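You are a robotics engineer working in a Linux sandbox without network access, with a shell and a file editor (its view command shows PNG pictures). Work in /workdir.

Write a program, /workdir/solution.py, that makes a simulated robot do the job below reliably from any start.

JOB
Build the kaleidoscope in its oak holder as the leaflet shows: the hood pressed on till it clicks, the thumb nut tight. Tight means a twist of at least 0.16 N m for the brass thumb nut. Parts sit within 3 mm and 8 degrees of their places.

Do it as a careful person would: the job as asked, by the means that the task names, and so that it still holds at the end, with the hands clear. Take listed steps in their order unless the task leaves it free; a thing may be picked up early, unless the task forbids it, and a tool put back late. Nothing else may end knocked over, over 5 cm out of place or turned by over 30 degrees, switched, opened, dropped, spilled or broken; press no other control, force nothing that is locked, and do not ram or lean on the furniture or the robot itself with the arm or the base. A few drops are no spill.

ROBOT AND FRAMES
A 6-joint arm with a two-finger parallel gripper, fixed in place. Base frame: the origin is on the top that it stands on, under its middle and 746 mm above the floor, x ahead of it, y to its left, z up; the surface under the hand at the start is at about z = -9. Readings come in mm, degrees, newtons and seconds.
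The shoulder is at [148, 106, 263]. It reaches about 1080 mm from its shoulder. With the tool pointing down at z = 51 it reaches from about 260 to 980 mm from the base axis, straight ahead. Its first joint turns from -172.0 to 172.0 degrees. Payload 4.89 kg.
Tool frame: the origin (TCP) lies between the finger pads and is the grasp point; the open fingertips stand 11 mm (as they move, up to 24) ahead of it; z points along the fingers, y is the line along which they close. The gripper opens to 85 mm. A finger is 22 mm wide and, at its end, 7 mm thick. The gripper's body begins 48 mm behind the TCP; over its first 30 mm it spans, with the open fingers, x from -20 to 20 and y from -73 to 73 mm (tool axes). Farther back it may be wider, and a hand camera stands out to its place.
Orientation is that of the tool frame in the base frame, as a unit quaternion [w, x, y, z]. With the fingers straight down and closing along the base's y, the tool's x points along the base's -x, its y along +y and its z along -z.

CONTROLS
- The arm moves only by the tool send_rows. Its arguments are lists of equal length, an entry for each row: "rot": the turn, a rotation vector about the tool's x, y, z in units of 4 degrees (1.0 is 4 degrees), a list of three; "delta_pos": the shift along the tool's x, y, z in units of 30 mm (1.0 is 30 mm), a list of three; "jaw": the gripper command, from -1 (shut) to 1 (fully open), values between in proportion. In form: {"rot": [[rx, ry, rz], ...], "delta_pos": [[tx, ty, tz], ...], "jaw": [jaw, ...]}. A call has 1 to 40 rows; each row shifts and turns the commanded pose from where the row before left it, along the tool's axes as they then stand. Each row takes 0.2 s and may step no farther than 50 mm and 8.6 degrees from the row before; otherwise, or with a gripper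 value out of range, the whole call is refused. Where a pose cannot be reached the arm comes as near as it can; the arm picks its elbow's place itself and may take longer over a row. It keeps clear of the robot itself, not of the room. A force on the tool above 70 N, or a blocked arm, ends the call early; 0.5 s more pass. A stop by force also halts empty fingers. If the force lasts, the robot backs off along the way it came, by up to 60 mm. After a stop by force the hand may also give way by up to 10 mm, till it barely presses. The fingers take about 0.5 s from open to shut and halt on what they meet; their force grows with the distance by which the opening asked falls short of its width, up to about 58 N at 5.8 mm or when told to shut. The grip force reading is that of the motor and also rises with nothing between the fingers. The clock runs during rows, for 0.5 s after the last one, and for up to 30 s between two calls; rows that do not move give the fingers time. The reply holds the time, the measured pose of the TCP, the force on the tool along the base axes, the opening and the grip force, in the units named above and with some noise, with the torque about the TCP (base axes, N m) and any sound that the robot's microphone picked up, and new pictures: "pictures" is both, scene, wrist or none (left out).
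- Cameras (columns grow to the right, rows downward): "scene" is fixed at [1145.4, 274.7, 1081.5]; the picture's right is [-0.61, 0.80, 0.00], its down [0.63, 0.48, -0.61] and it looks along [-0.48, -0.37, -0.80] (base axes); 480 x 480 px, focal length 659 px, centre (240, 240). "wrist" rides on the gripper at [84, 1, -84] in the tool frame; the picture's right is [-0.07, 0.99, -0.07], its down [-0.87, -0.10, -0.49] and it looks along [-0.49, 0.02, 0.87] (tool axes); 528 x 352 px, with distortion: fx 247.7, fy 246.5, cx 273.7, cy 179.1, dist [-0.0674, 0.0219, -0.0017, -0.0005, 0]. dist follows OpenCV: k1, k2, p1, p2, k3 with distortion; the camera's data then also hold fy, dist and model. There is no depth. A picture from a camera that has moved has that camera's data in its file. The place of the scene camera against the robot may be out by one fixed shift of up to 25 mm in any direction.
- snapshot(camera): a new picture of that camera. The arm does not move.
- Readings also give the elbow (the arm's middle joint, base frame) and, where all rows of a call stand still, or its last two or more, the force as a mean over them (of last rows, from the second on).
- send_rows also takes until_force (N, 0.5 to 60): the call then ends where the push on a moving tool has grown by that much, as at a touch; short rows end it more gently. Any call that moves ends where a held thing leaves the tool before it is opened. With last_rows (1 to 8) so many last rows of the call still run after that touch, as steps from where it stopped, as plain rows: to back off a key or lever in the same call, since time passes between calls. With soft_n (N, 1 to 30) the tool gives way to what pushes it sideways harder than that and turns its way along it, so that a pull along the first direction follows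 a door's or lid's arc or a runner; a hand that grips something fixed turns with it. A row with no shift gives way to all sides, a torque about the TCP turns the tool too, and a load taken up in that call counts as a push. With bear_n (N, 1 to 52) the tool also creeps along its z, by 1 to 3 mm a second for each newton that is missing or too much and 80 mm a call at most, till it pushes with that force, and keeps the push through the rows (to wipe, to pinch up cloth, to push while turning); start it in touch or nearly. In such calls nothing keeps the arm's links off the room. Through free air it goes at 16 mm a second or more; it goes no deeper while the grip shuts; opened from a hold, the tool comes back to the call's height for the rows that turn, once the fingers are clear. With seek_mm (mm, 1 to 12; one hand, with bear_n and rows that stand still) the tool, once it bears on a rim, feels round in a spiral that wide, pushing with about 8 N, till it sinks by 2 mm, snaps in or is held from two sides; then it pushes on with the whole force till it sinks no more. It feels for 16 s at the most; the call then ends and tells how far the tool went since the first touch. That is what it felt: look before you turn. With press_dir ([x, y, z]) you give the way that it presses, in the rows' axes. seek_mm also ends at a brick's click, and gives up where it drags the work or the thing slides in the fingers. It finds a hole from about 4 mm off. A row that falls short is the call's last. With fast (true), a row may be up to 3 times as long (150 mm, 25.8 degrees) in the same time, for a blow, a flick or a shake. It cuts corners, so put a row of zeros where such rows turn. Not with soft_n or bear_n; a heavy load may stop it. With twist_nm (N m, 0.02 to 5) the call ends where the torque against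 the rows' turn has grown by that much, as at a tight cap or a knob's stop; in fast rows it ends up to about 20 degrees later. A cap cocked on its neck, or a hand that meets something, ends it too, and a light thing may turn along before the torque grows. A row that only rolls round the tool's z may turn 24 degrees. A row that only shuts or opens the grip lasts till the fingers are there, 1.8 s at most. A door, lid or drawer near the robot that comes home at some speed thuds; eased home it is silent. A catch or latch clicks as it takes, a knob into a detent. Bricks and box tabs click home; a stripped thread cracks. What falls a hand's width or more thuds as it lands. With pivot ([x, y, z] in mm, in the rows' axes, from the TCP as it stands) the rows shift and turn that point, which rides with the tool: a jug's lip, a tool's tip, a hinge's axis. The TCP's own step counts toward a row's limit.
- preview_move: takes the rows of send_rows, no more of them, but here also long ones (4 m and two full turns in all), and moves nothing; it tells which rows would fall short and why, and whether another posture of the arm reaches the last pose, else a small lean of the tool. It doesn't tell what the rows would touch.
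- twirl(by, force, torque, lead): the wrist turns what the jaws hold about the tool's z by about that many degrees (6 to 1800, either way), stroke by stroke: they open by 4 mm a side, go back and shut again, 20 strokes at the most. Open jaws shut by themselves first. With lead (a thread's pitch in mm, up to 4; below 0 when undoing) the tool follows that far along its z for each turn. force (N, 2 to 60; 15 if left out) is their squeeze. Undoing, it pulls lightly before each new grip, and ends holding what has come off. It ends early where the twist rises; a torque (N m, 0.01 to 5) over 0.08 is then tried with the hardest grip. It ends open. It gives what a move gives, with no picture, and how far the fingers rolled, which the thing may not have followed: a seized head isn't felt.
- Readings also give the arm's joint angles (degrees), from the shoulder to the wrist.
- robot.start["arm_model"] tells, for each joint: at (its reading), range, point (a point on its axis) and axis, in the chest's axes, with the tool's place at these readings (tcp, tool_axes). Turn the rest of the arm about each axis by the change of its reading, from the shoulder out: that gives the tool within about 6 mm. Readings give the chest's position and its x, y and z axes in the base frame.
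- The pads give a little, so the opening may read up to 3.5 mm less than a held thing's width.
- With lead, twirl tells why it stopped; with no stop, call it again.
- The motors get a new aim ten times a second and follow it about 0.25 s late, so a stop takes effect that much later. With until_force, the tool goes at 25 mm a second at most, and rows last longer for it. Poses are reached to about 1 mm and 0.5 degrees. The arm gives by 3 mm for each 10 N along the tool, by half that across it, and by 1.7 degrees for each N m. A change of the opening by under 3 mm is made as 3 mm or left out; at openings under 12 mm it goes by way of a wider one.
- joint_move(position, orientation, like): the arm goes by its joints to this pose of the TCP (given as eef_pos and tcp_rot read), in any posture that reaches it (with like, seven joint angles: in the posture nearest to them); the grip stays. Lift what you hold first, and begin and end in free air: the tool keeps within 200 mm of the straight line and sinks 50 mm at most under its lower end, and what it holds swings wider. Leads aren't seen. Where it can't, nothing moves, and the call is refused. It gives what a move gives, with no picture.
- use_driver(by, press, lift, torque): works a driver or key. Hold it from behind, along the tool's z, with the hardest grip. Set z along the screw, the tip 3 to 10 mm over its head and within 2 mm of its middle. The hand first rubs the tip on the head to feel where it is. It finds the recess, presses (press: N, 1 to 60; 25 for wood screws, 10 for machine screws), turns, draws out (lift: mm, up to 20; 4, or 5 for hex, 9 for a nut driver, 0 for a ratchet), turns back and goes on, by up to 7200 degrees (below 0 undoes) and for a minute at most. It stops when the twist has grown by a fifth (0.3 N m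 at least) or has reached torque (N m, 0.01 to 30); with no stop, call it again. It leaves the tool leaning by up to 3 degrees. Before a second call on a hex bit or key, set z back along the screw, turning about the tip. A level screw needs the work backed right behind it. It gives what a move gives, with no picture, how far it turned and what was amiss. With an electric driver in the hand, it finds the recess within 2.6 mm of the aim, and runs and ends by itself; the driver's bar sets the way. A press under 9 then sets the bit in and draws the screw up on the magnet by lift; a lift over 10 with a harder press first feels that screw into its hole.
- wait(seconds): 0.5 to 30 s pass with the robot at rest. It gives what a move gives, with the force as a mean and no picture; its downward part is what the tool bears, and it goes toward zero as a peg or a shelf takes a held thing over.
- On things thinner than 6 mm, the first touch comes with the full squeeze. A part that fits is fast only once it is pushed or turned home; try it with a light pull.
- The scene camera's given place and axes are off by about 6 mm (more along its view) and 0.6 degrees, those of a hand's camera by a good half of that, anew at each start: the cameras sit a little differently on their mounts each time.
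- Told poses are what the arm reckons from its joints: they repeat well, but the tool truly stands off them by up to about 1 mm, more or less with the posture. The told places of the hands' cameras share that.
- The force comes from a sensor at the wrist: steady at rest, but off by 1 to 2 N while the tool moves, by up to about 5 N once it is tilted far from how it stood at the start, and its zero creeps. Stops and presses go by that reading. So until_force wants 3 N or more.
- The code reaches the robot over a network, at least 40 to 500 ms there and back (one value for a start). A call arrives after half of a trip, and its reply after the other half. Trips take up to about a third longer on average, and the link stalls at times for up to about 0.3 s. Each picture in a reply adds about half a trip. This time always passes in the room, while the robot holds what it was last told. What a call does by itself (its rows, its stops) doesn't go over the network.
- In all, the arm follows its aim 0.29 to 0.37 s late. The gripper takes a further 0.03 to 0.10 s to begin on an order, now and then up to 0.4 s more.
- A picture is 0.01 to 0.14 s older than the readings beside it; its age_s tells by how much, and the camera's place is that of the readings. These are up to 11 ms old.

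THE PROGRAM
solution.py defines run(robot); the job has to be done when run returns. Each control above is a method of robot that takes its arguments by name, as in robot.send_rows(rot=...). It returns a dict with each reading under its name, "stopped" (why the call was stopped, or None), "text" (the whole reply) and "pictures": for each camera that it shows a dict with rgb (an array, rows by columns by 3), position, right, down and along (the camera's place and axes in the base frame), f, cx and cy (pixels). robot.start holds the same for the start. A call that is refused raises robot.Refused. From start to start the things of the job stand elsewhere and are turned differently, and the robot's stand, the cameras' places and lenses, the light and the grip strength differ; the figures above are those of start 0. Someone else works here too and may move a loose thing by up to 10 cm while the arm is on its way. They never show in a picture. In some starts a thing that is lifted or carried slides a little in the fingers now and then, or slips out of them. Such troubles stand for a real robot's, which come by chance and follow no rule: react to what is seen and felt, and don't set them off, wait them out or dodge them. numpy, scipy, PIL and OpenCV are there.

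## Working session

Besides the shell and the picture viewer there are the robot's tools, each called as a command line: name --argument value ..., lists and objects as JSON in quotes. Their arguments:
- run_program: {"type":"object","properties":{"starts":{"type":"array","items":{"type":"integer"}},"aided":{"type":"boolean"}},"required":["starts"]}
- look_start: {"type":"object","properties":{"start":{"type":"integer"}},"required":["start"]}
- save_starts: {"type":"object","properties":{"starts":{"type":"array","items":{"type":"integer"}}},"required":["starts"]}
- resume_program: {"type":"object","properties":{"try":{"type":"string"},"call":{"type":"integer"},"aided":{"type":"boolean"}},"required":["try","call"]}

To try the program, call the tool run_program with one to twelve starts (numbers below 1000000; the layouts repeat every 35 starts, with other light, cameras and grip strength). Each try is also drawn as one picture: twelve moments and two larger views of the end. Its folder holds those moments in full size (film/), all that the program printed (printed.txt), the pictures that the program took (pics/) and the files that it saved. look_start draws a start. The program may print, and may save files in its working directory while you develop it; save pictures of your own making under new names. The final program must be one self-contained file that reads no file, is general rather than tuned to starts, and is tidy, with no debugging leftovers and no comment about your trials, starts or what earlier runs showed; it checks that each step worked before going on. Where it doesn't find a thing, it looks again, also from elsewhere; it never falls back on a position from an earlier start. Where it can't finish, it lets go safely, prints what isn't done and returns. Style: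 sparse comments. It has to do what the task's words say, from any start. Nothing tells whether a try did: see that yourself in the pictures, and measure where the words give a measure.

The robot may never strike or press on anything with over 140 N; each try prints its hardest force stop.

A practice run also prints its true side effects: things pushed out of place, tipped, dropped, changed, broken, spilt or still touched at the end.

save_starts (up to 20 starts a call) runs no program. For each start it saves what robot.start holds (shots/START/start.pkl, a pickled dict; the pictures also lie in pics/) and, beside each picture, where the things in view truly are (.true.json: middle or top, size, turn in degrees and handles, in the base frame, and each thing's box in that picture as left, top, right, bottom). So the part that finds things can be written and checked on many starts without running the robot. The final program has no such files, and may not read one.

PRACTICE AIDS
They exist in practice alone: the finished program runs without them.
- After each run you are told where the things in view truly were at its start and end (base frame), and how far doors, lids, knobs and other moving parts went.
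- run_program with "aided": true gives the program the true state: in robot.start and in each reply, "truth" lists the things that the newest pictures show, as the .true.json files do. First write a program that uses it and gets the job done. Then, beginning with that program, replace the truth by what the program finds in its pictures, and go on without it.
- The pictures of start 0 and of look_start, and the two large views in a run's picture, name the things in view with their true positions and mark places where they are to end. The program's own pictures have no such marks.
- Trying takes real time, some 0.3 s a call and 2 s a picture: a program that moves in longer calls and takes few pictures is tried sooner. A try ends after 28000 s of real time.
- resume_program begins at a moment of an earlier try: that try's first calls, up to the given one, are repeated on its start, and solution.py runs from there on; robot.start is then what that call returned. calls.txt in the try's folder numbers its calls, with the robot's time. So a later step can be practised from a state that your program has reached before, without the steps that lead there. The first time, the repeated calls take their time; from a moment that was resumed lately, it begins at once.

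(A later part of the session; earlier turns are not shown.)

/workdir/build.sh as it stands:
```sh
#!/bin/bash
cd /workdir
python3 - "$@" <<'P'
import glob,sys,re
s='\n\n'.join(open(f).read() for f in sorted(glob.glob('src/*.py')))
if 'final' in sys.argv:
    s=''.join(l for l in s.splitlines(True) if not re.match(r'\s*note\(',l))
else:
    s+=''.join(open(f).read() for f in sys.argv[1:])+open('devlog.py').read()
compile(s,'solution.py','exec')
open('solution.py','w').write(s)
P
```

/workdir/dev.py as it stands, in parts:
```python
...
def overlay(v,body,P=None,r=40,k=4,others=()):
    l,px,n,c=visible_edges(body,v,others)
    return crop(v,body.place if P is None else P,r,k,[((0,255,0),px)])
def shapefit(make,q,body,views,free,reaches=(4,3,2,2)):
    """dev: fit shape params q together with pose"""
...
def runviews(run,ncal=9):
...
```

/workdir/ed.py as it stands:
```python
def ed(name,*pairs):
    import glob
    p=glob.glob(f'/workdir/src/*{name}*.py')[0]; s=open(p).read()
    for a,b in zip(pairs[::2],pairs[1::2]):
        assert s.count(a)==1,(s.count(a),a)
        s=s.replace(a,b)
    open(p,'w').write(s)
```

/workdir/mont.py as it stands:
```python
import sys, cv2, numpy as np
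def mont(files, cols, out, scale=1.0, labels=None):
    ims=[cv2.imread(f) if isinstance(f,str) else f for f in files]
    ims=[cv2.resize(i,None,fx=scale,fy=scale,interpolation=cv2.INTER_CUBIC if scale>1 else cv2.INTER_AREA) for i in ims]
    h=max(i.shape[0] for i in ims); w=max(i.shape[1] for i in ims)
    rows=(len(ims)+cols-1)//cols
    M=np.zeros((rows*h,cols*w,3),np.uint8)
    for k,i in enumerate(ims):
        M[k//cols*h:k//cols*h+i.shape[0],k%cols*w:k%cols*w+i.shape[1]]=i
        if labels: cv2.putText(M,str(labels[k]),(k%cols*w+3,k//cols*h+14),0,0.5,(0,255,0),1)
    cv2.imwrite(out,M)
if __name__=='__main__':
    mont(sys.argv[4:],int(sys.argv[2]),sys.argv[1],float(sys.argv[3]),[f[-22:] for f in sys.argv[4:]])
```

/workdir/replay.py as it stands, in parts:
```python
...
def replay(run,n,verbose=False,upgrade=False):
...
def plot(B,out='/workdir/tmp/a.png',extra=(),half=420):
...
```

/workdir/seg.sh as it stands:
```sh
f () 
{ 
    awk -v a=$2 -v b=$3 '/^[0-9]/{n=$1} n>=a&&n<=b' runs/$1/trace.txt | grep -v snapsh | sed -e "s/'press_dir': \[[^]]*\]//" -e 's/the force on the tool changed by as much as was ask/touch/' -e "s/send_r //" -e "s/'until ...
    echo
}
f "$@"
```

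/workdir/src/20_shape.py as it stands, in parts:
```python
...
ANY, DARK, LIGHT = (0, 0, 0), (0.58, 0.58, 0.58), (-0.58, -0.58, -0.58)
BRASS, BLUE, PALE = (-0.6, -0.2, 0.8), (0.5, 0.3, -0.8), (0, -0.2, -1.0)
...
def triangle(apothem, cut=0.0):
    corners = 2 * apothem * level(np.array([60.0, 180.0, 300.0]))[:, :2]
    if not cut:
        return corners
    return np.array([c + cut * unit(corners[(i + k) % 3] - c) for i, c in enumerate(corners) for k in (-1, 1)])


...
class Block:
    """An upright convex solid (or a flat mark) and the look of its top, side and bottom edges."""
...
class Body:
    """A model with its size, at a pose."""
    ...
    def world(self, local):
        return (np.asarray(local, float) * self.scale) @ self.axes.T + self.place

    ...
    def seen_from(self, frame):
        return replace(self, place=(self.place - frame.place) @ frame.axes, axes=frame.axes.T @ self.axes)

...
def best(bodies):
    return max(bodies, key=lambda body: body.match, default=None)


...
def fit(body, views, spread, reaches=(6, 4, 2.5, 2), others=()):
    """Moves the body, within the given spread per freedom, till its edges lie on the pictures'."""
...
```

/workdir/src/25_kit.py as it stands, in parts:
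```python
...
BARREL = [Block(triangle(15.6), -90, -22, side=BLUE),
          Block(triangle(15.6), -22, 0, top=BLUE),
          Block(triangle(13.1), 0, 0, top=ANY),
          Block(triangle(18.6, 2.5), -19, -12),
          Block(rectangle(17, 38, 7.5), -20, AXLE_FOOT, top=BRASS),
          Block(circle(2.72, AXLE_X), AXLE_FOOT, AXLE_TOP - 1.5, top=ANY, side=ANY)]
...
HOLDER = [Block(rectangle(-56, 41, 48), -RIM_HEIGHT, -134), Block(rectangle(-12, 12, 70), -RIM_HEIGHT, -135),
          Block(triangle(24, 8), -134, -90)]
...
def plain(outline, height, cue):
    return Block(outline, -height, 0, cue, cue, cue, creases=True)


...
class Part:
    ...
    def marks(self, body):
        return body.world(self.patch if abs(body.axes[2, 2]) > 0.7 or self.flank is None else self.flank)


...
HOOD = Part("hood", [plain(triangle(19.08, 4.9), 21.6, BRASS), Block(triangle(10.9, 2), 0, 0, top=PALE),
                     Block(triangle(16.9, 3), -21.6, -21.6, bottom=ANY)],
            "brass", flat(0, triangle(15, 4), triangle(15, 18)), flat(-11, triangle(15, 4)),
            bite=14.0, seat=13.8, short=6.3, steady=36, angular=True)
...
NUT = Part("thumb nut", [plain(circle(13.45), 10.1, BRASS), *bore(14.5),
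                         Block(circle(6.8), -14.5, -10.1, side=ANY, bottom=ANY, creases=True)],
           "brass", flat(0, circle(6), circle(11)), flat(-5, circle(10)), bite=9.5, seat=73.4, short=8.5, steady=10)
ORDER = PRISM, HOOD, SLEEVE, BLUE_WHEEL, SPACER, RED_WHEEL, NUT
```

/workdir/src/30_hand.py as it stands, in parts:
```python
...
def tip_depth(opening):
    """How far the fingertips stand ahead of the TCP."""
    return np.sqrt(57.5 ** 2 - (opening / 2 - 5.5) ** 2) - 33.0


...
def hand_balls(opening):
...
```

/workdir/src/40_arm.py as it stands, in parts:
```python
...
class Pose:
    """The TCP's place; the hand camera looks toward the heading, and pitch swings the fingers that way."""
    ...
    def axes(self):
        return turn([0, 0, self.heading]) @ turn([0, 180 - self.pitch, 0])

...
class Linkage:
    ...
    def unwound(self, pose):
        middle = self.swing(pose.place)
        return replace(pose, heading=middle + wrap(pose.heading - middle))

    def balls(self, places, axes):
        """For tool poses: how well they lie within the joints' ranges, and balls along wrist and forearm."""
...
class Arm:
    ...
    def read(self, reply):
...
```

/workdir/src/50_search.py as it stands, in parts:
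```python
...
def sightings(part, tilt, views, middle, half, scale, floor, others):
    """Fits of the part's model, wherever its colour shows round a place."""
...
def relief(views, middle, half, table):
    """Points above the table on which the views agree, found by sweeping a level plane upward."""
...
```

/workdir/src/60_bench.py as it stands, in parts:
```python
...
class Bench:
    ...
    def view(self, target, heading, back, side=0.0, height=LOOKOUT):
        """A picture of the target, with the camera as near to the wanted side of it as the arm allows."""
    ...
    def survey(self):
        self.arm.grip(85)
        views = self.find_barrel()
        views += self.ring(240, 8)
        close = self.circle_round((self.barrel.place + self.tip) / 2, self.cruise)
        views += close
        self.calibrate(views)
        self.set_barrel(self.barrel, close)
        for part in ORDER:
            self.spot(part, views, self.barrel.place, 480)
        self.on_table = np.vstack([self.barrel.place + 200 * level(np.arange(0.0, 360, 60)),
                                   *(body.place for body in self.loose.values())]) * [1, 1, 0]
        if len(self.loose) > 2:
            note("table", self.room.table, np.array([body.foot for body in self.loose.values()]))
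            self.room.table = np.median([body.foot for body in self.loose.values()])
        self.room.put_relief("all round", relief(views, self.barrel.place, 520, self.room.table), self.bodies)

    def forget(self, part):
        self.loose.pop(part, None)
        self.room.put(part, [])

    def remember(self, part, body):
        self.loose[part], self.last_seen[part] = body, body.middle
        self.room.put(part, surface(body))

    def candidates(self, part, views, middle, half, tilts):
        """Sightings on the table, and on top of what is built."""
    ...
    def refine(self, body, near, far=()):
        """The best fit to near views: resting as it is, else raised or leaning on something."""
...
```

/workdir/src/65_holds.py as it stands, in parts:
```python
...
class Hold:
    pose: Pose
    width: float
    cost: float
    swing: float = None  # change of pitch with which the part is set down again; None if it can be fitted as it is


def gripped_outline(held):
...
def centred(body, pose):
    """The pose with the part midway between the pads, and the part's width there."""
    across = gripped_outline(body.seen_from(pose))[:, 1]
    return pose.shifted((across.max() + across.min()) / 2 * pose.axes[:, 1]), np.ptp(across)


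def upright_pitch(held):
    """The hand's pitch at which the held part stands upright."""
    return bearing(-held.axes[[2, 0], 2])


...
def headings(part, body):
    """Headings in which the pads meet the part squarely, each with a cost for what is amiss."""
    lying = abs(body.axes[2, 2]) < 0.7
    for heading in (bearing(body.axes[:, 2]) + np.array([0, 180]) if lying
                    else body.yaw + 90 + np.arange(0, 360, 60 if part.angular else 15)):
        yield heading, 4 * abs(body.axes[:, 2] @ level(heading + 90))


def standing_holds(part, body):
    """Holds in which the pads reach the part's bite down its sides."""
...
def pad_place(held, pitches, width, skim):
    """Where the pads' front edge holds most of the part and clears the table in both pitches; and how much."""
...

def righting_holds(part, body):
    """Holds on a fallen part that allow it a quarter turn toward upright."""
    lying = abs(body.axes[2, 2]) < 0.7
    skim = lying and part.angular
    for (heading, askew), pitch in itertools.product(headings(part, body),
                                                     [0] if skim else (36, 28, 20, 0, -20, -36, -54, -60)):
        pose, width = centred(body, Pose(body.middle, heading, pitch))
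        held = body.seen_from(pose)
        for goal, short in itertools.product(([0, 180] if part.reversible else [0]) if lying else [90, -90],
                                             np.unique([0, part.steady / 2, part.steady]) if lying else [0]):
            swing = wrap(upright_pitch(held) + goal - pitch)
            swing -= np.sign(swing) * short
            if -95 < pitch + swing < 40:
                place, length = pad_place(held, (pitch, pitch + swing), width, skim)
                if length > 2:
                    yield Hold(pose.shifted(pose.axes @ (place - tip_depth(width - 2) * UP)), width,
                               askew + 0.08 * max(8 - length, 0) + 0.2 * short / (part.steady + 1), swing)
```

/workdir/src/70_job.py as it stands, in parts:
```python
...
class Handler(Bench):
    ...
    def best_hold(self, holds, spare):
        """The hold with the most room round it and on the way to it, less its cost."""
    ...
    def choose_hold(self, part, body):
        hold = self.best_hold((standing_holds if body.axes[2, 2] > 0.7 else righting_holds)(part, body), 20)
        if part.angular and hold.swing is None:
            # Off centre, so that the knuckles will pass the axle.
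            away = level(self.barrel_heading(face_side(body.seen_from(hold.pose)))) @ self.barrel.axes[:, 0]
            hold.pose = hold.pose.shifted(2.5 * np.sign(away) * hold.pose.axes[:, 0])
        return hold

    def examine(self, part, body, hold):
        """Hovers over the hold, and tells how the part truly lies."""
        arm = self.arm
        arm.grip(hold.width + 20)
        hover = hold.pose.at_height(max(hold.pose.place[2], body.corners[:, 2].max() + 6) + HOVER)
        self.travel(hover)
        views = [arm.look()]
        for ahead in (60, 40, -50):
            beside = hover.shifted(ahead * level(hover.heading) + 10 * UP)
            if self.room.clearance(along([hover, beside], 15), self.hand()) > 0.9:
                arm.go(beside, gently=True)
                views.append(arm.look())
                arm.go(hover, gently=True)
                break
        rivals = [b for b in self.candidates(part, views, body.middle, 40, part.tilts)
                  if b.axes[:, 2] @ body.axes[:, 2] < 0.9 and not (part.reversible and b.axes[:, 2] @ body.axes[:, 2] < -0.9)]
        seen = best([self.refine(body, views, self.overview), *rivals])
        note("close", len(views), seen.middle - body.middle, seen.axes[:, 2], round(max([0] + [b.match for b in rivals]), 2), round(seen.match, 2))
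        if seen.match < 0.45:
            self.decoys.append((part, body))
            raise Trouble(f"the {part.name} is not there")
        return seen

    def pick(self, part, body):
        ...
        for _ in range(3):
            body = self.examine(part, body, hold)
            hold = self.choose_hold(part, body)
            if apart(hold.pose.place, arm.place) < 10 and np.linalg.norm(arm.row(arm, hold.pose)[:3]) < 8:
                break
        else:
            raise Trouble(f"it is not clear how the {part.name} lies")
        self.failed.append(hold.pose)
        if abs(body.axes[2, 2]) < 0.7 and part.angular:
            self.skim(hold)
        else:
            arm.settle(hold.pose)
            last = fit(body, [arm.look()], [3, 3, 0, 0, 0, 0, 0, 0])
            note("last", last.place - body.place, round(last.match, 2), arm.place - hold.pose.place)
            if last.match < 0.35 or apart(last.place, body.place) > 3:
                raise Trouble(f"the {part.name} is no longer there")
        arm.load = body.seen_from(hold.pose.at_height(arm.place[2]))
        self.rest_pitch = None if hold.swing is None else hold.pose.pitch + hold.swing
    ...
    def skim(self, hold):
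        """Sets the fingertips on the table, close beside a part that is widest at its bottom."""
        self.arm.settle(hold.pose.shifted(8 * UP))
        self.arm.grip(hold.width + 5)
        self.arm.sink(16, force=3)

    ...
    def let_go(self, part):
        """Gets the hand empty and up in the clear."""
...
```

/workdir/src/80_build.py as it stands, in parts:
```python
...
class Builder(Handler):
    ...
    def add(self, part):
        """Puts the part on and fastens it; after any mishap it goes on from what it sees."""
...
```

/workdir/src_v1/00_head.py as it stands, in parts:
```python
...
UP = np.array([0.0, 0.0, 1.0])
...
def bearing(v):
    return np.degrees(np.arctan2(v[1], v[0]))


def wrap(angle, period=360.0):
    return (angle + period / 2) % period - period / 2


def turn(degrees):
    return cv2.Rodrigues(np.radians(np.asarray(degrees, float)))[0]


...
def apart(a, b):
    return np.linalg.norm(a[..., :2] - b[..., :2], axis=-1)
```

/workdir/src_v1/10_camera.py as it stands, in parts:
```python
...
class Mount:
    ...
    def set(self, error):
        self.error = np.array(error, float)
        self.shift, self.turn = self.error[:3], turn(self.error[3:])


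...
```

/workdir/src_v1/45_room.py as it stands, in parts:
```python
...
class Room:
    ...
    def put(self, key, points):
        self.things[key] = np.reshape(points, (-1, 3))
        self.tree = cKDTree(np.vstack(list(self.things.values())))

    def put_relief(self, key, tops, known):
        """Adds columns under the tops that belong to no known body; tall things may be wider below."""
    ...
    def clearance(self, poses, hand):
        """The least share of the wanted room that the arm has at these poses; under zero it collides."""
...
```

View /workdir/tmp/a.png

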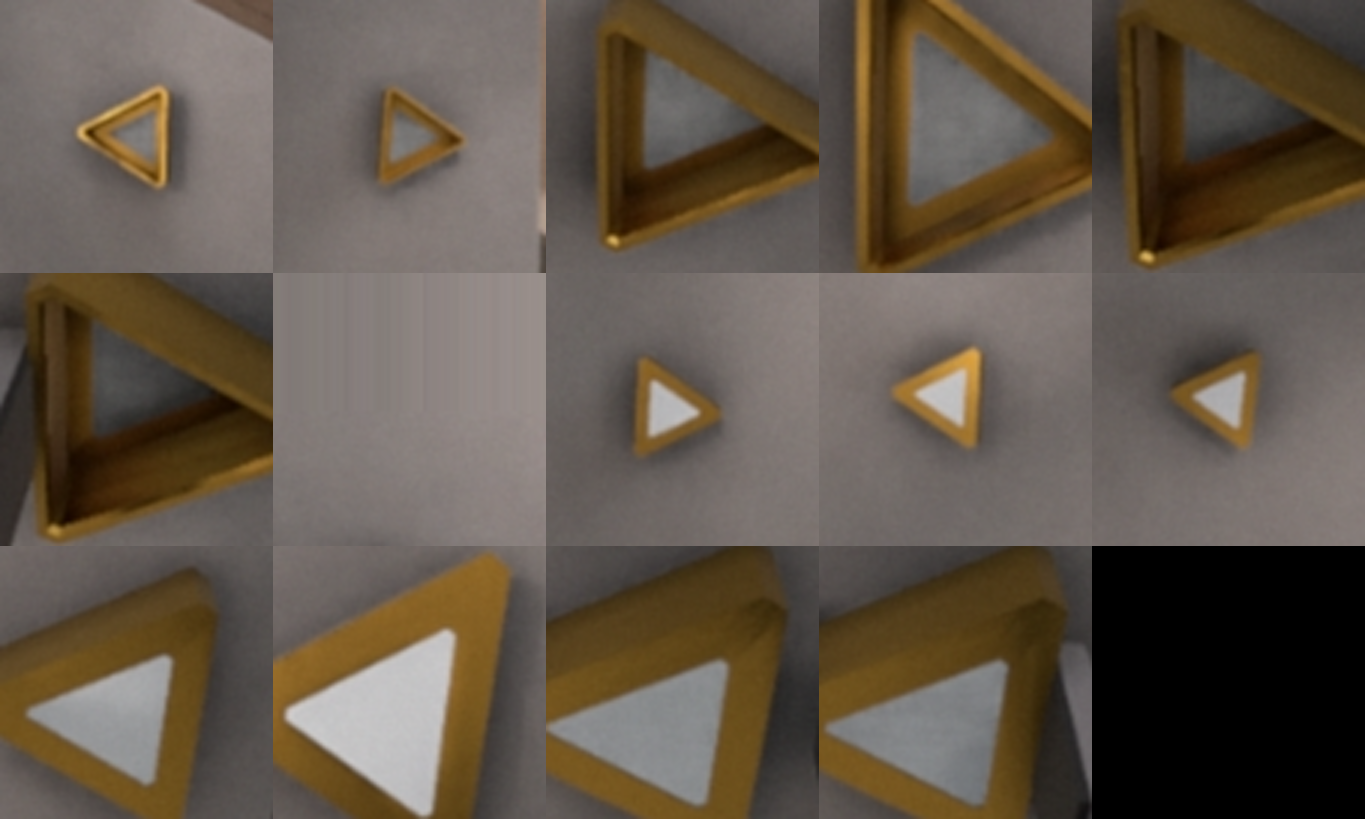

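```bash
cd /workdir && for r in 005 006 007 008 009 011 012 016; do for d in runs/${r}_start*; do awk -v d=$d '/^# =====/{p=$3} /^[0-9]/&&/left the tool/{print d,$1,p,$0}' $d/trace.txt | sed -e 's/send_r.*\(\[[-0-9., ]*\]\) F.* o /\1 o /' -e 's/the held thing.*//' | cut -c1-120; done; done 2>/dev/null; ./seg.sh 016_start71 425 480 150 | cut -c1-150 | grep -v ' o 8[45]'
```

```text
runs/005_start16 79 blue 79 [469.6, -188.8, 151.3] o 14.4 0.1 stopped in row 4: 
runs/008_start0 121 hood 121 [658.5, -221.3, 249.0] o 50.4 0.1 stopped in row 4: 
runs/008_start0 324 hood 324 [731.7, -321.9, 156.4] o 51.1 0.1 stopped in row 8: 
runs/008_start2 139 hood 139 [575.6, -251.1, 176.2] o 32.0 0.1 stopped in row 2: 
runs/008_start20 160 hood 160 [136.2, -753.4, 178.7] o 52.8 0.0 stopped in row 9: 
runs/008_start20 299 hood 299 [172.4, -496.8, 61.8] o 52.4 0.0 stopped in row 3: 
runs/009_start1 137 hood 137 [636.9, -321.2, 191.6] o 30.5 0.1 stopped in row 2: 
runs/009_start13 137 hood 137 [727.2, -356.6, 189.6] o 30.0 0.0 stopped in row 2: 
runs/009_start2 174 hood 174 [576.5, -248.5, 176.1] o 32.3 0.3 stopped in row 2: 
runs/009_start2 332 spacer 332 [775.8, -287.8, 49.2] o 13.4 0.0 stopped in row 2: 
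runs/009_start2 382 red 382 [585.3, -281.4, 225.5] o 15.7 0.0 stopped in row 6: 
runs/009_start21 228 hood 228 [228.5, -672.7, 165.3] o 30.8 0.1 stopped in row 2: 
runs/009_start27 169 hood 169 [309.0, -244.2, 165.4] o 29.1 0.1 stopped in row 2: 
runs/009_start3 137 hood 137 [656.6, -184.1, 171.5] o 32.0 0.7 stopped in row 2: 
runs/009_start3 379 thumb 379 [837.7, -169.9, 97.2] o 21.1 0.0 stopped in row 9: 
runs/009_start30 203 sleeve 203 [598.0, -314.6, 69.1] o 12.0 0.0 stopped in row 2: 
runs/009_start5 213 blue 213 [374.8, -234.4, 187.2] o 16.5 0.1 stopped in row 7: 
runs/009_start5 291 blue 291 [511.3, -306.3, 253.7] o 14.8 0.0 stopped in row 14: 
runs/011_start37 152 hood 152 [588.7, -249.9, 179.7] o 33.1 0.0 stopped in row 2: 
runs/011_start37 287 blue 287 [585.5, -281.6, 259.0] o 16.3 0.0 stopped in row 14: 
runs/012_start37 150 hood 150 [588.9, -249.8, 176.2] o 33.1 0.3 stopped in row 2: 
runs/012_start37 152 hood 152 [589.1, -249.5, 178.7] o 33.1 0.1 stopped in row 2: 
runs/012_start37 342 spacer 342 [775.0, -286.4, 209.8] o 13.6 0.0 stopped in row 6: 
runs/012_start38 164 hood 164 [820.3, -233.6, 191.5] o 46.8 0.0 stopped in row 6: 
runs/012_start38 322 blue 322 [472.7, -232.7, 248.6] o 14.4 0.0 stopped in row 8: 
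runs/012_start38 547 thumb 547 [824.3, -233.5, 164.2] o 20.9 0.1 stopped in row 6: 
runs/012_start48 150 hood 150 [717.6, -356.4, 197.0] o 30.8 0.1 stopped in row 2: 
runs/012_start65 225 hood 225 [727.9, -316.9, 200.4] o 33.2 0.0 stopped in row 2: 
runs/016_start71 435 thumb 435 [907.6, -355.5, 183.0] o 22.0 0.2 stopped in row 6: 
runs/016_start75 150 hood 150 [540.5, -301.2, 190.6] o 34.1 0.0 stopped in row 2: 
runs/016_start76 224 hood 224 [733.3, 151.2, 210.9] o 33.9 0.1 stopped in row 2: 
runs/016_start76 261 sleeve 261 [687.8, 347.7, 301.8] o 12.3 0.1 stopped in row 9: 
runs/016_start76 344 blue 344 [595.5, -104.2, 62.0] o 16.5 0.1 stopped in row 4: 
runs/016_start79 122 hood 122 [811.1, -198.3, 231.4] o 42.9 0.0 stopped in row 8: 
runs/016_start79 168 hood 168 [787.2, -139.9, 194.9] o 49.9 0.0 stopped in row 6: 
runs/016_start79 611 hood 611 [672.4, -184.8, 146.9] o 41.9 0.0 stopped in row 6: 
425 4 {7} 897.8 [907.4, -386.0, 35.3] F [-0.1, 1.5, 0.1] T [-0.25, 0.0, -0.07] o 46.7 0.1  
426 2 {5} 899.1 [907.5, -385.8, 33.5] F [0.4, 1.3, 0.0] T [-0.23, 0.05, -0.04] o 46.7 0.0  
427 2 {5} 900.4 [907.4, -386.0, 32.5] F [0.2, 1.2, 0.1] T [-0.21, 0.04, -0.04] o 46.7 0.0  
428 2 {5} 901.7 [907.5, -385.7, 31.0] F [0.3, 1.1, 0.4] T [-0.2, 0.05, -0.03] o 46.7 0.1  
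# last [0.65 0.42 0.  ] 0.82 [-0.02  0.02  0.33]
430 3  904.2 [907.6, -385.7, 30.9] F [0.0, 1.2, 1.9] T [-0.15, 0.01, -0.04] o 25.5 17.9  
# in hand [ 0.98  0.22 -2.28] 0.16 0.95
432 4 {7} 907.5 [907.2, -385.4, 62.2] F [0.3, 0.4, -1.5] T [-0.08, -0.02, -0.03] o 25.5 17.6  
433 4 {7} 910.2 [907.0, -385.6, 94.1] F [-0.1, 0.6, -1.1] T [-0.12, -0.02, -0.05] o 25.5 18.0  
# in hand [-0.47 -0.07  0.35] 0.34 0.91
# pose 1.97 (array([ 558., -158.,   32.]), -40, 18, None, np.float64(-0.98))
435 21  913.0 [907.6, -355.5, 183.0] F [-0.7, 1.0, -1.0] T [-0.16, -0.12, -0.09] o 22.0 0.2 stopped in row 6: the held thing left the tool; the comman
# TROUBLE in let_go stopped in row 6: the held thing left the tool; the commanded pose is now the measured one [ 907.6 -355.5  183. ]
436 3  914.8 [907.5, -355.5, 182.9] F [0.1, 0.4, -0.6] T [-0.09, -0.01, -0.04] o 38.0 0.1  
437 7 {7} 919.7 [907.7, -355.4, 272.5] F [0.2, 0.5, -1.0] T [-0.07, -0.03, -0.04] o 38.0 0.2  
# ===== thumb nut
# spot thumb nut (array([ 940.43, -368.39,   11.79]), 0.71, array([ 0.98, -0.2 ,  0.  ]))
# pose -inf None
# TROUBLE there is no room for the hand [ 843.  -320.1  340.1]
# ===== thumb nut
# spot thumb nut (array([ 940.54, -368.22,   11.36]), 0.71, array([ 0.98, -0.2 ,  0.  ]))
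# pose -inf None
# TROUBLE there is no room for the hand [ 847.6 -317.1  339.7]
# ===== thumb nut
# spot thumb nut (array([ 940.28, -368.1 ,   11.98]), 0.7, array([ 0.98, -0.21,  0.  ]))
# pose -inf None
# TROUBLE there is no room for the hand [ 847.7 -316.5  339.6]
# ===== thumb nut
```

```bash
cd /workdir && cat ed.py && cat t9.py && python3 - <<'E'
from ed import ed
ed('shape','solid=True, creases=False):','solid=True, creases=False, hollow=False):',
'self.solid, self.creases = solid and z1 > z0, creases','self.solid, self.creases, self.hollow = solid and z1 > z0, creases, hollow',
'''        leave = np.where(rate > 0, room / rate, 1).min(1)
        return np.maximum(enter, 0) < np.minimum(leave, 1)
''','''        leave = np.where(rate > 0, room / rate, 1)
        through_bottom = self.hollow & (enter <= 0) & (leave.argmin(1) == len(normals) - 1)
        return (np.maximum(enter, 0) < np.minimum(leave.min(1), 1)) & ~through_bottom
''',
'''    def shifted(self, by):
        return replace(self, place=self.place + by)

    def doubted''','''    @property
    def flipped(self):
        return replace(self, place=self.world([0, 0, min(b.z0 for b in self.blocks)]), axes=self.axes * [1, -1, -1])

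    def shifted(self, by):
        return replace(self, place=self.place + by)

    def doubted''')
ed('kit','''def plain(outline, height, cue):
    return Block(outline, -height, 0, cue, cue, cue, creases=True)''','''def plain(outline, height, cue, hollow=False):
    return Block(outline, -height, 0, cue, cue, cue, creases=True, hollow=hollow)''',
'''HOOD = Part("hood", [plain(triangle(19.08, 4.9), 21.6, BRASS), Block(triangle(10.9, 2), 0, 0, top=PALE),
                     Block(triangle(16.9, 3), -21.6, -21.6, bottom=ANY)],''','''HOOD = Part("hood",
            [plain(triangle(19.08, 4.9), 21.6, BRASS, hollow=True), Block(triangle(16.9, 3), -21.6, -21.6, bottom=ANY),
             Block(triangle(10.9, 2), 0, 0, top=PALE), Block(triangle(10.9, 2), -2, -2, bottom=PALE)],''')
E
cat > t10.py <<'E'
from dev import *
import re
L,V=runviews('016_start79',22)
print([l for l in open('runs/016_start79/trace.txt') if l.startswith(('# fine','# table'))])
l=[l for l in open('runs/016_start79/trace.txt') if l.startswith('# fine')][-1]
sc=np.array(re.findall(r'\[([^]]*)\]',l)[1].split(),float); table=-4.2
for P,far,near in (([767.6,-51,8],range(185,196,2),(199,201)),([841,-170,8],range(96,107,2),(110,112))):
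  F=[V[i] for i in far]; N=[V[i] for i in near]
  for tilt in (0,180):
    b=best(sightings(HOOD,tilt,F,np.array(P),40,sc,table,[]))
    c=fit(b,N,[3,3,.3,0,0,3,0,0]); d=fit(b.flipped,N,[3,3,.3,0,0,3,0,0])
    print(P,tilt,b.middle,round(b.match,2),'near',round(c.match,2),'flipped',round(d.match,2))
    if tilt==180 and P[0]<800:
        mont([overlay(v,c,c.middle,80,3) for v in N+[V[207]]],3,'tmp/a.png')
        mk=lambda q:[plain(triangle(19.08,4.9),21.6,BRASS,True),Block(triangle(q[0],3),-21.6,-21.6,bottom=ANY),Block(triangle(q[1],2),q[2],q[2],bottom=PALE)]
        print(shapefit(mk,[16.9,10.9,-2],c,N+[V[207]],[3,3,.3,0,0,3,0,0])[::2])
E
python3 t10.py
```

```text
def ed(name,*pairs):
    import glob
    p=glob.glob(f'/workdir/src/*{name}*.py')[0]; s=open(p).read()
    for a,b in zip(pairs[::2],pairs[1::2]):
        assert s.count(a)==1,(s.count(a),a)
        s=s.replace(a,b)
    open(p,'w').write(s)
from dev import *
D=drops()
for s,p,t,V,scale,table in D:
    c=np.array(t['centre']); print(s,p.name,t['tilt'])
    for tilt in (0,90,180):
        if tilt==90 and p.flank is None or tilt==180 and (p.reversible or p.flank is None): continue
        t0=time.time(); F=list(sightings(p,tilt,V[:6],c,260,scale,table,[])); dt=time.time()-t0
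        F=[b for b in F if tint_share(V[:6],p.tint,p.marks(b))>.25]
        tr=best(b for b in F if apart(b.middle,c)<25); fa=best(b for b in F if apart(b.middle,c)>=25)
        o=''
        if tr:
            le=fit(tr,V[:6],[3,3,6,7,7,3,0,0]); cl=fit(tr,V[6:],[3,3,.3,0,0,3,0,0]); c2=fit(le,V[6:],[3,3,6,7,7,3,0,0])
            o=f'{tr.match:.2f} d{tr.middle-c} lean {le.match:.2f} {np.degrees(np.arccos(le.axes[2,2])):.0f} {le.foot-table:.1f} close {cl.match:.2f} free {c2.match:.2f} {np.degrees(np.arccos(c2.axes[2,2])):.0f} {c2.foot-table:.1f}'
        print('  ',tilt,f'{dt:.1f}s false {fa.match if fa else 0:.2f} | ',o)
['# fine [ 682.89 -348.65  120.34] [0.88 0.88 0.84] -96.4766760346899 0.7938613903292575\n', '# fine [ 682.97 -348.46  119.38] [0.88 0.88 0.85] -96.2764619528051 0.7921384024754242\n', '# table -3.7347153290674697 [-4.48 -4.36 -4.48 -5.21 -4.36 -5.13 -4.93]\n']
[767.6, -51, 8] 0 [767.65 -51.12   6.25] 0.78 near 0.55 flipped 0.8
[767.6, -51, 8] 180 [767.94 -50.93   6.5 ] 0.76 near 0.79 flipped 0.54
(array([17.01, 11.  , -2.99]), np.float64(0.854634602984973))
[841, -170, 8] 0 [ 838.12 -177.1     6.43] 0.91 near 0.84 flipped 0.4
[841, -170, 8] 180 [ 838.29 -177.14   11.92] 0.66 near 0.32 flipped 0.35
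```

View /workdir/tmp/a.png

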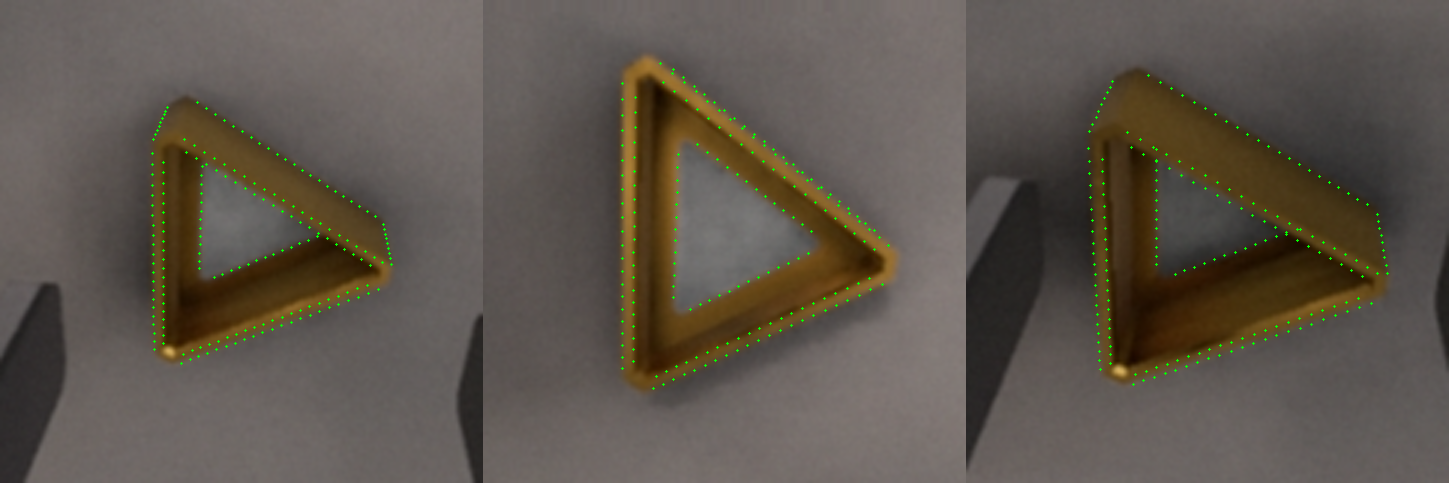

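```bash
cd /workdir && python3 - <<'E'
from ed import ed
ed('kit','Block(triangle(10.9, 2), -2, -2, bottom=PALE)','Block(triangle(10.9, 2), -3, -3, bottom=PALE)')
ed('job','''        rivals = [b for b in self.candidates(part, views, body.middle, 40, part.tilts)
                  if b.axes[:, 2] @ body.axes[:, 2] < 0.9 and not (part.reversible and b.axes[:, 2] @ body.axes[:, 2] < -0.9)]
''','''        rivals = [b for b in self.candidates(part, views, body.middle, 40, part.tilts)
                  if abs(b.axes[:, 2] @ body.axes[:, 2]) < 0.9]
        if 180 in part.tilts:
            rivals.append(self.refine(body.flipped, views, self.overview))
''',
'''        hold = self.best_hold((standing_holds if body.axes[2, 2] > 0.7 else righting_holds)(part, body), 20)
''','''        hold = self.best_hold(standing_holds(part, body) if body.axes[2, 2] > 0.7
                              else [*righting_holds(part, body), *end_holds(body)], 20)
''',
'if abs(body.axes[2, 2]) < 0.7 and part.angular:\n            self.skim(hold)','if hold.skims:\n            self.skim(hold)')
ed('shape','''    @property
    def flipped(self):''','''    @property
    def lying(self):
        return abs(self.axes[2, 2]) < 0.7

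    @property
    def flipped(self):''')
ed('kit','self.patch if abs(body.axes[2, 2]) > 0.7 or self.flank is None else self.flank','self.flank if body.lying and self.flank is not None else self.patch')
s=open('src/65_holds.py').read()
s=s[:s.index('def righting_holds')]+'''def swings(part, body, pose):
    """Changes of pitch that turn a fallen part a quarter toward upright, or leave it as it is; each with a cost."""
    goals = [0, 180] if part.reversible else [0]
    for goal, short in itertools.product(goals, {0, part.steady / 2, part.steady}) if body.lying else ((90, 0), (-90, 0)):
        swing = wrap(upright_pitch(body.seen_from(pose)) + goal - pose.pitch)
        yield swing - np.sign(swing) * short, 0.2 * short / (part.steady + 1)
    yield 0.0, 0.9


def righting_holds(part, body):
    skims = body.lying and part.angular
    for (heading, askew), pitch in itertools.product(headings(part, body),
                                                     [0] if skims else (36, 28, 20, 0, -20, -36, -54, -60)):
        pose, width = centred(body, Pose(body.middle, heading, pitch))
        for swing, cost in swings(part, body, pose):
            if -95 < pitch + swing < 40:
                place, length = pad_place(body.seen_from(pose), (pitch, pitch + swing), width, skims)
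                if length > 2:
                    yield Hold(pose.shifted(pose.axes @ (place - tip_depth(width - 2) * UP)), width,
                               askew + cost + 0.08 * max(8 - length, 0), swing, skims)


def end_holds(body):
    """Holds on the two ends of a lying part, to take it to a better place."""
    middle, width = (body.place + body.flipped.place) / 2, np.linalg.norm(body.place - body.flipped.place)
    for side, pitch in itertools.product((90, -90), (0, 18, -18, 30, -30, -45)) if body.lying and width < 60 else ():
        pose = Pose(middle, bearing(body.axes[:, 2]) + side, pitch)
        x, _, z = pose.axes.T
        depth = min((middle[2] - body.foot - 1.5 - 11 * abs(x[2])) / -z[2], 5)
        yield Hold(pose.shifted((depth - tip_depth(width - 2)) * z), width, 0.9 + 0.004 * abs(pitch), 0.0)
'''
open('src/65_holds.py','w').write(s)
ed('holds','''    lying = abs(body.axes[2, 2]) < 0.7
    for heading in (bearing(body.axes[:, 2]) + np.array([0, 180]) if lying''','''    for heading in (bearing(body.axes[:, 2]) + np.array([0, 180]) if body.lying''',
'''None if it can be fitted as it is
''','''None if it can be fitted as it is
    skims: bool = False
''')
E
cat > mkstate.py <<'E'
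"""mkstate.py RUN n [expN.py]: builds a dev solution that goes on from the program's state at call n"""
import sys,pickle,base64,zlib,os,subprocess
run,n=sys.argv[1],int(sys.argv[2]); f=f'/workdir/tmp/state_{run}_{n}.pkl'
if not os.path.exists(f):
    from replay import *
    B,G=replay(run,n); bd=lambda b:(b.scale,b.place,b.axes,b.match)
    S=dict(barrel=bd(B.barrel),holder=bd(B.holder),built=[p.name for p in B.built],loose={p.name:bd(b) for p,b in B.loose.items()},
      last={p.name:v for p,v in B.last_seen.items()},things={getattr(k,'name',k):v.astype('f4') for k,v in B.room.things.items()},
      table=B.room.table,home=B.room.home,mount=B.arm.mount.error,cruise=B.cruise,on_table=B.on_table)
    pickle.dump(S,open(f,'wb'))
open('/workdir/exp_state.py','w').write(f'''
def restore(robot):
    import pickle,base64,zlib
    S=pickle.loads(zlib.decompress(base64.b64decode({base64.b64encode(zlib.compress(open(f,'rb').read()))!r})))
    N={{p.name:p for p in ORDER}}; B=Builder(robot)
    B.barrel,B.holder=Body(BARREL,*S['barrel']),Body(HOLDER,*S['holder']); B.built=[N[k] for k in S['built']]
    B.loose={{N[k]:Body(N[k].blocks,*v) for k,v in S['loose'].items()}}; B.last_seen={{N[k]:v for k,v in S['last'].items()}}
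    for k,v in S['things'].items(): B.room.put(N.get(k,k),v)
    B.room.table,B.room.home,B.cruise,B.on_table=S['table'],S['home'],S['cruise'],S['on_table']; B.arm.mount.set(S['mount'])
    B.arm.jaws=B.arm.opening
    return B
def run(robot):
    B=restore(robot); part=ORDER[len(B.built)]; B.let_go(part)
    try: B.add(part); print('added',part.name)
    except Trouble as t: print('FAILED',t)
''')
subprocess.run(['./build.sh','exp_state.py',*sys.argv[3:]])
E
python3 mkstate.py 016_start71 437
```

```text
(no output)
```

resume_program --try "016_start71" --call 437

```text
start 71: the program ran to its end; ended at 1409 s after 283 calls; force stops 0; side effects: none; picture: runs/017_start71/film.png
truly, at the start (base frame, mm): mirror prism middle [764.0, -259.0, 75.0], turned 77.0 degrees; long brass sleeve middle [759.0, -308.0, 17.0], turned 55.0 degrees; blue glass wheel middle [583.0, -165.0, 9.0], turned -77.0 degrees; black spacer middle [764.0, -380.0, 5.0], turned 31.0 degrees; red glass wheel middle [522.0, -379.0, 9.0], turned 10.0 degrees; brass end hood middle [771.0, -136.0, 11.0], turned 92.0 degrees; brass thumb nut middle [909.0, -384.0, 8.0], turned 50.0 degrees; copper patina bottle middle [366.0, -262.0, 74.0], turned 147.0 degrees; pink glass lozenge middle [280.0, -447.0, 10.0], turned 119.0 degrees; purple glass petal middle [298.0, -340.0, 11.0], turned 152.0 degrees; kaleidoscope leaflet middle [595.0, -614.0, 128.0], turned 174.0 degrees; yellow glass petal middle [198.0, -406.0, 11.0], turned 175.0 degrees; kaleidoscope barrel middle [644.0, -324.0, 120.0], turned 174.0 degrees; pink glass lozenge middle [223.0, -275.0, 10.0], turned 162.0 degrees; orange glass petal middle [324.0, -178.0, 11.0], turned 157.0 degrees
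truly, at the end (base frame, mm): red glass wheel middle [640.0, -358.0, 207.0], turned -26.0 degrees; brass thumb nut middle [938.0, -366.0, 13.0], turned -102.0 degrees; grinder coolant bottle middle [936.0, -128.0, 74.0], turned 67.0 degrees; water cup middle [1102.0, -379.0, 57.0], turned -70.0 degrees
With the thumb nut: there is no room for the hand.
With the thumb nut: there is no room for the hand.
With the thumb nut: there is no room for the hand.
With the thumb nut: there is no room for the hand.
With the thumb nut: there is no room for the hand.
With the thumb nut: there is no room for the hand.
With the thumb nut: there is no room for the hand.
With the thumb nut: there is no room for the hand.
With the thumb nut: there is no room for the hand.
With the thumb nut: there is no room for the hand.
With the thumb nut: there is no room for the hand.
With the thumb nut: there is no room for the hand.
With the thumb nut: there is no room for the hand.
With the thumb nut: there is no room for the hand.
With the thumb nut: there is no room for the hand.
With the thumb nut: there is no room for the hand.
With the thumb nut: there is no room for the hand.
With the thumb nut: there is no room for the hand.
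With the thumb nut: there is no room for the hand.
With the thumb nut: there is no room for the hand.
FAILED the thumb nut could not be fitted
```

```bash
cd /workdir && grep -n '^#' runs/017_start71/trace.txt | head -5; cat > t11.py <<'E'
from replay import *
B,G=replay('017_start71',17); globals().update({k:v for k,v in G.items() if k[0]!='_'})
body=Body(NUT.blocks,B.barrel.scale,np.zeros(3),turn([0,0,-11.5])@turn([0,90,0])); body=body.shifted(np.array([940.4,-368.4,11.8])-body.middle)
B.forget(NUT); print(B.room.table,body.foot)
for h in [*righting_holds(NUT,body),*end_holds(body)]:
    pose=B.linkage.unwound(h.pose); hand=hand_balls(h.width+20); ps=[pose.shifted(z*UP) for z in (0,10,20,32)]
    print(pose.place.round(),round(pose.heading),pose.pitch,round(h.swing),round(h.cost,2),'ease',B.linkage.balls(*map(np.array,zip(*[(p.place,p.axes) for p in ps])))[0].round(2),'clear',np.round(B.room.clearance(ps,hand),2))
plot(B,extra=[body.middle],half=500)
E
python3 t11.py
```

```text
2:# ===== thumb nut
16:# spot thumb nut (array([ 940.41, -368.4 ,   11.77]), 0.71, array([ 0.98, -0.2 ,  0.  ]))
17:# pose -inf None
18:# TROUBLE there is no room for the hand [ 842.8 -320.2  339.9]
20:# ===== thumb nut
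0.2247591153557984 -1.6385962462272001
[ 930. -366.   26.] -11 36 0 0.9 ease 6.23 clear -4.08
[ 932. -367.   28.] -11 28 0 0.9 ease 6.34 clear -3.75
[ 934. -367.   29.] -11 20 0 0.9 ease 6.42 clear -2.2
[ 940. -368.   30.] -11 0 0 0.9 ease -3.88 clear -3.88
[ 946. -370.   29.] -11 -20 0 0.9 ease -15.7 clear -15.7
[ 951. -371.   26.] -12 -36 0 0.9 ease -25.1 clear -25.1
[ 957. -372.   24.] -11 -54 90 0.06 ease -35.15 clear -35.15
[ 956. -371.   23.] -11 -54 80 0.18 ease -34.95 clear -34.95
[ 956. -372.   24.] -11 -54 85 0.09 ease -35.05 clear -35.05
[ 953. -371.   23.] -11 -54 0 0.9 ease -34.6 clear -34.6
[ 957. -372.   22.] -11 -60 90 0.0 ease -38.06 clear -38.06
[ 955. -371.   22.] -12 -60 80 0.18 ease -37.78 clear -37.78
[ 956. -372.   22.] -12 -60 85 0.09 ease -37.89 clear -37.89
[ 953. -371.   22.] -11 -60 0 0.9 ease -37.5 clear -37.5
[ 954. -371.   26.] -192 36 -90 0.0 ease -25.55 clear -25.55
[ 953. -371.   26.] -192 36 -80 0.18 ease -25.37 clear -25.37
[ 954. -371.   27.] -192 36 -85 0.09 ease -25.45 clear -25.45
[ 951. -371.   26.] -191 36 0 0.9 ease -25.1 clear -25.1
[ 953. -371.   27.] -192 28 -90 0.0 ease -20.94 clear -20.94
[ 951. -371.   26.] -192 28 -80 0.18 ease -20.77 clear -20.77
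[ 952. -371.   27.] -192 28 -85 0.09 ease -20.84 clear -20.84
[ 949. -370.   28.] -192 28 0 0.9 ease -20.45 clear -20.45
[ 949. -370.   28.] -192 20 -80 0.18 ease -16.04 clear -16.04
[ 954. -371.   29.] -192 20 -85 0.09 ease -16.64 clear -16.64
[ 946. -370.   29.] -192 20 0 0.9 ease -15.7 clear -15.7
[ 940. -368.   30.] -192 0 0 0.9 ease -3.88 clear -3.88
[ 934. -367.   29.] -192 -20 0 0.9 ease 1.84 clear -2.2
[ 930. -366.   26.] -192 -36 0 0.9 ease 1.64 clear -4.08
[ 928. -366.   23.] -192 -54 0 0.9 ease 1.01 clear -2.88
[ 928. -366.   22.] -191 -60 0 0.9 ease 0.69 clear -3.02
[ 938. -368.   31.] 78 0 0 0.9 ease -3.6 clear -3.6
[ 937. -374.   30.] 79 18 0 0.97 ease -6.1 clear -6.1
[ 939. -362.   30.] 78 -18 0 0.97 ease -1.98 clear -1.98
[ 936. -377.   29.] 78 30 0 1.02 ease -8.21 clear -8.21
[ 940. -358.   29.] 78 -30 0 1.02 ease -1.55 clear -1.55
[ 941. -354.   26.] 78 -45 0 1.08 ease -1.78 clear -1.78
[ 938. -368.   31.] -102 0 0 0.9 ease -3.6 clear -3.6
[ 939. -362.   30.] -102 18 0 0.97 ease -1.98 clear -1.98
[ 937. -374.   30.] -102 -18 0 0.97 ease -6.1 clear -6.1
[ 940. -358.   29.] -102 30 0 1.02 ease -1.55 clear -1.55
[ 936. -377.   29.] -102 -30 0 1.02 ease -8.21 clear -8.21
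[ 935. -381.   26.] -102 -45 0 1.08 ease -11.4 clear -11.4
```

View /workdir/tmp/a.png

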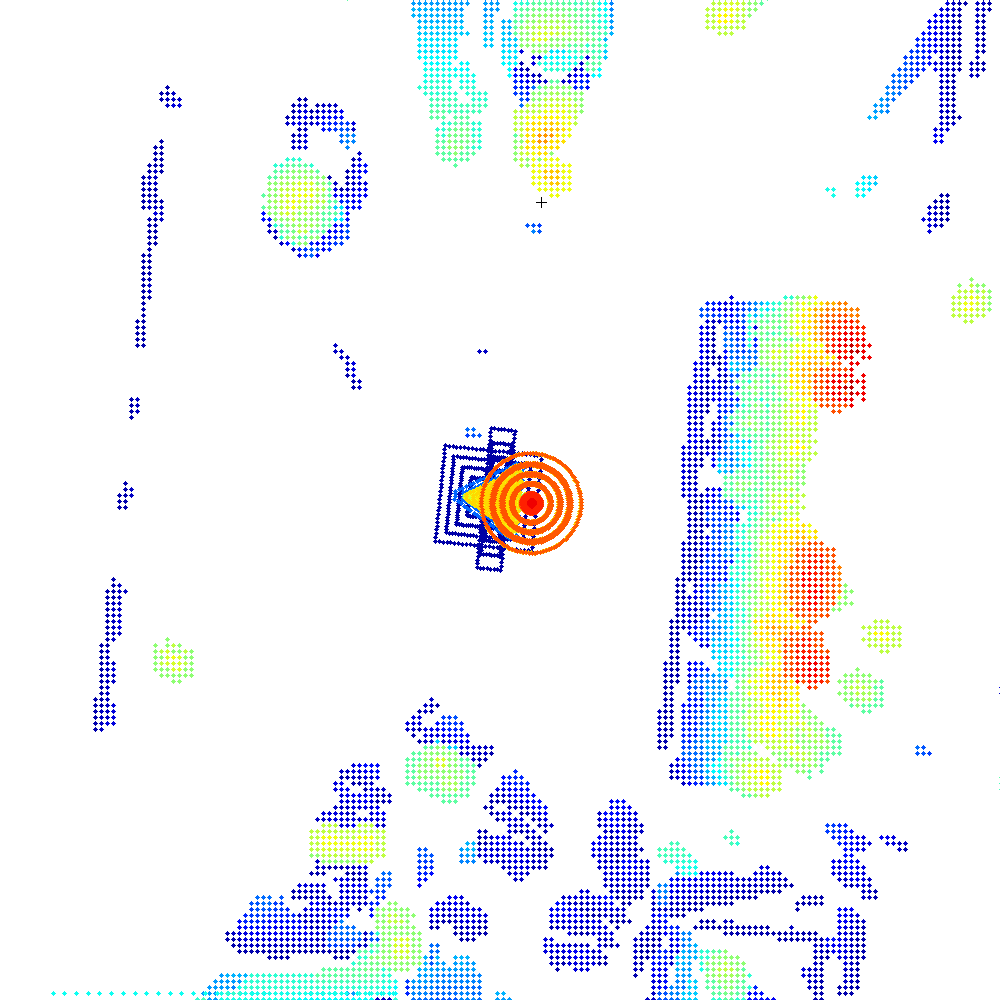

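```bash
cd /workdir && cat >> t11.py <<'E'
for k in ('all round','near by'):
    P=B.room.things[k]; q=P[apart(P,np.array([970,-380,0]))<40]; print(k,len(q),q[:,2].max() if len(q) else 0)
from mont import mont
print([v.place.round() for v in B.overview])
mont([v.rgb[:,:,::-1].copy() for v in B.overview],3,'tmp/a.png',0.9)
del B.room.things['near by']; B.room.put('x',[])
for h in [*righting_holds(NUT,body),*end_holds(body)]:
    pose=B.linkage.unwound(h.pose); hand=hand_balls(h.width+20); ps=[pose.shifted(z*UP) for z in (0,10,20,32)]
    if B.linkage.balls(*map(np.array,zip(*[(p.place,p.axes) for p in ps])))[0]>0: print('>>',round(pose.heading),pose.pitch,np.round(B.room.clearance(ps,hand),2))
E
python3 t11.py | grep -v ease
```

```text
0.2247591153557984 -1.6385962462272001
all round 795 174.0
near by 576 186.0
[array([ 790., -309.,  439.]), array([ 777., -325.,  441.]), array([ 744., -354.,  422.]), array([ 776., -273.,  419.]), array([ 780., -286.,  433.]), array([ 771., -359.,  425.])]
>> -11 36 -4.08
>> -11 28 -3.75
>> -11 20 -2.2
>> -192 -20 -2.2
>> -192 -36 -4.08
>> -192 -54 -2.88
>> -191 -60 -3.02
```

View /workdir/tmp/a.png

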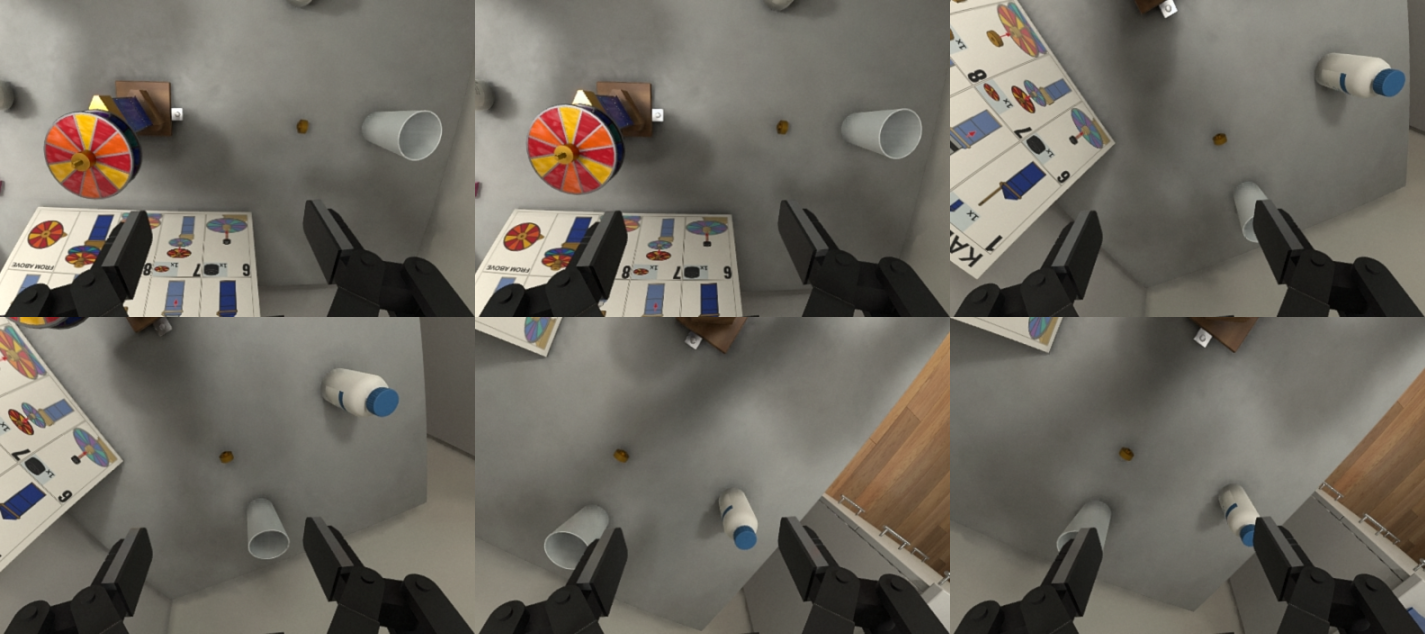

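```bash
cd /workdir && python3 - <<'E'
from ed import ed
ed('bench','eye = wanted + share * (self.room.home - wanted)','eye = wanted + share * (self.room.home - target) + share ** 4 * (target - wanted)',
'''    def find(self, part):''','''    def map_afresh(self, near):
        """Views from far apart clear away what only seemed to stand there."""
        middle = self.linkage.swing(near)
        views = self.overview[::2] + [self.view(near + 50 * UP, middle - side / 3, abs(side), side / 2, self.cruise + 30)
                                      for side in (-200, -120, 0, 120, 200)]
        old = self.room.things["all round"]
        self.room.put("all round", old[apart(old, near) > 130])
        self.room.put_relief("near by", relief(views, near, 260, self.room.table), self.bodies)

    def find(self, part):''')
ed('job','''        hold = self.choose_hold(part, body)
        for _ in range(3):
''','''        try:
            hold = self.choose_hold(part, body)
        except Trouble:
            self.remember(part, body)
            self.map_afresh(body.middle)
            self.forget(part)
            hold = self.choose_hold(part, body)
        for _ in range(3):
''')
E
python3 mkstate.py 016_start71 437
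```

```text
(no output)
```

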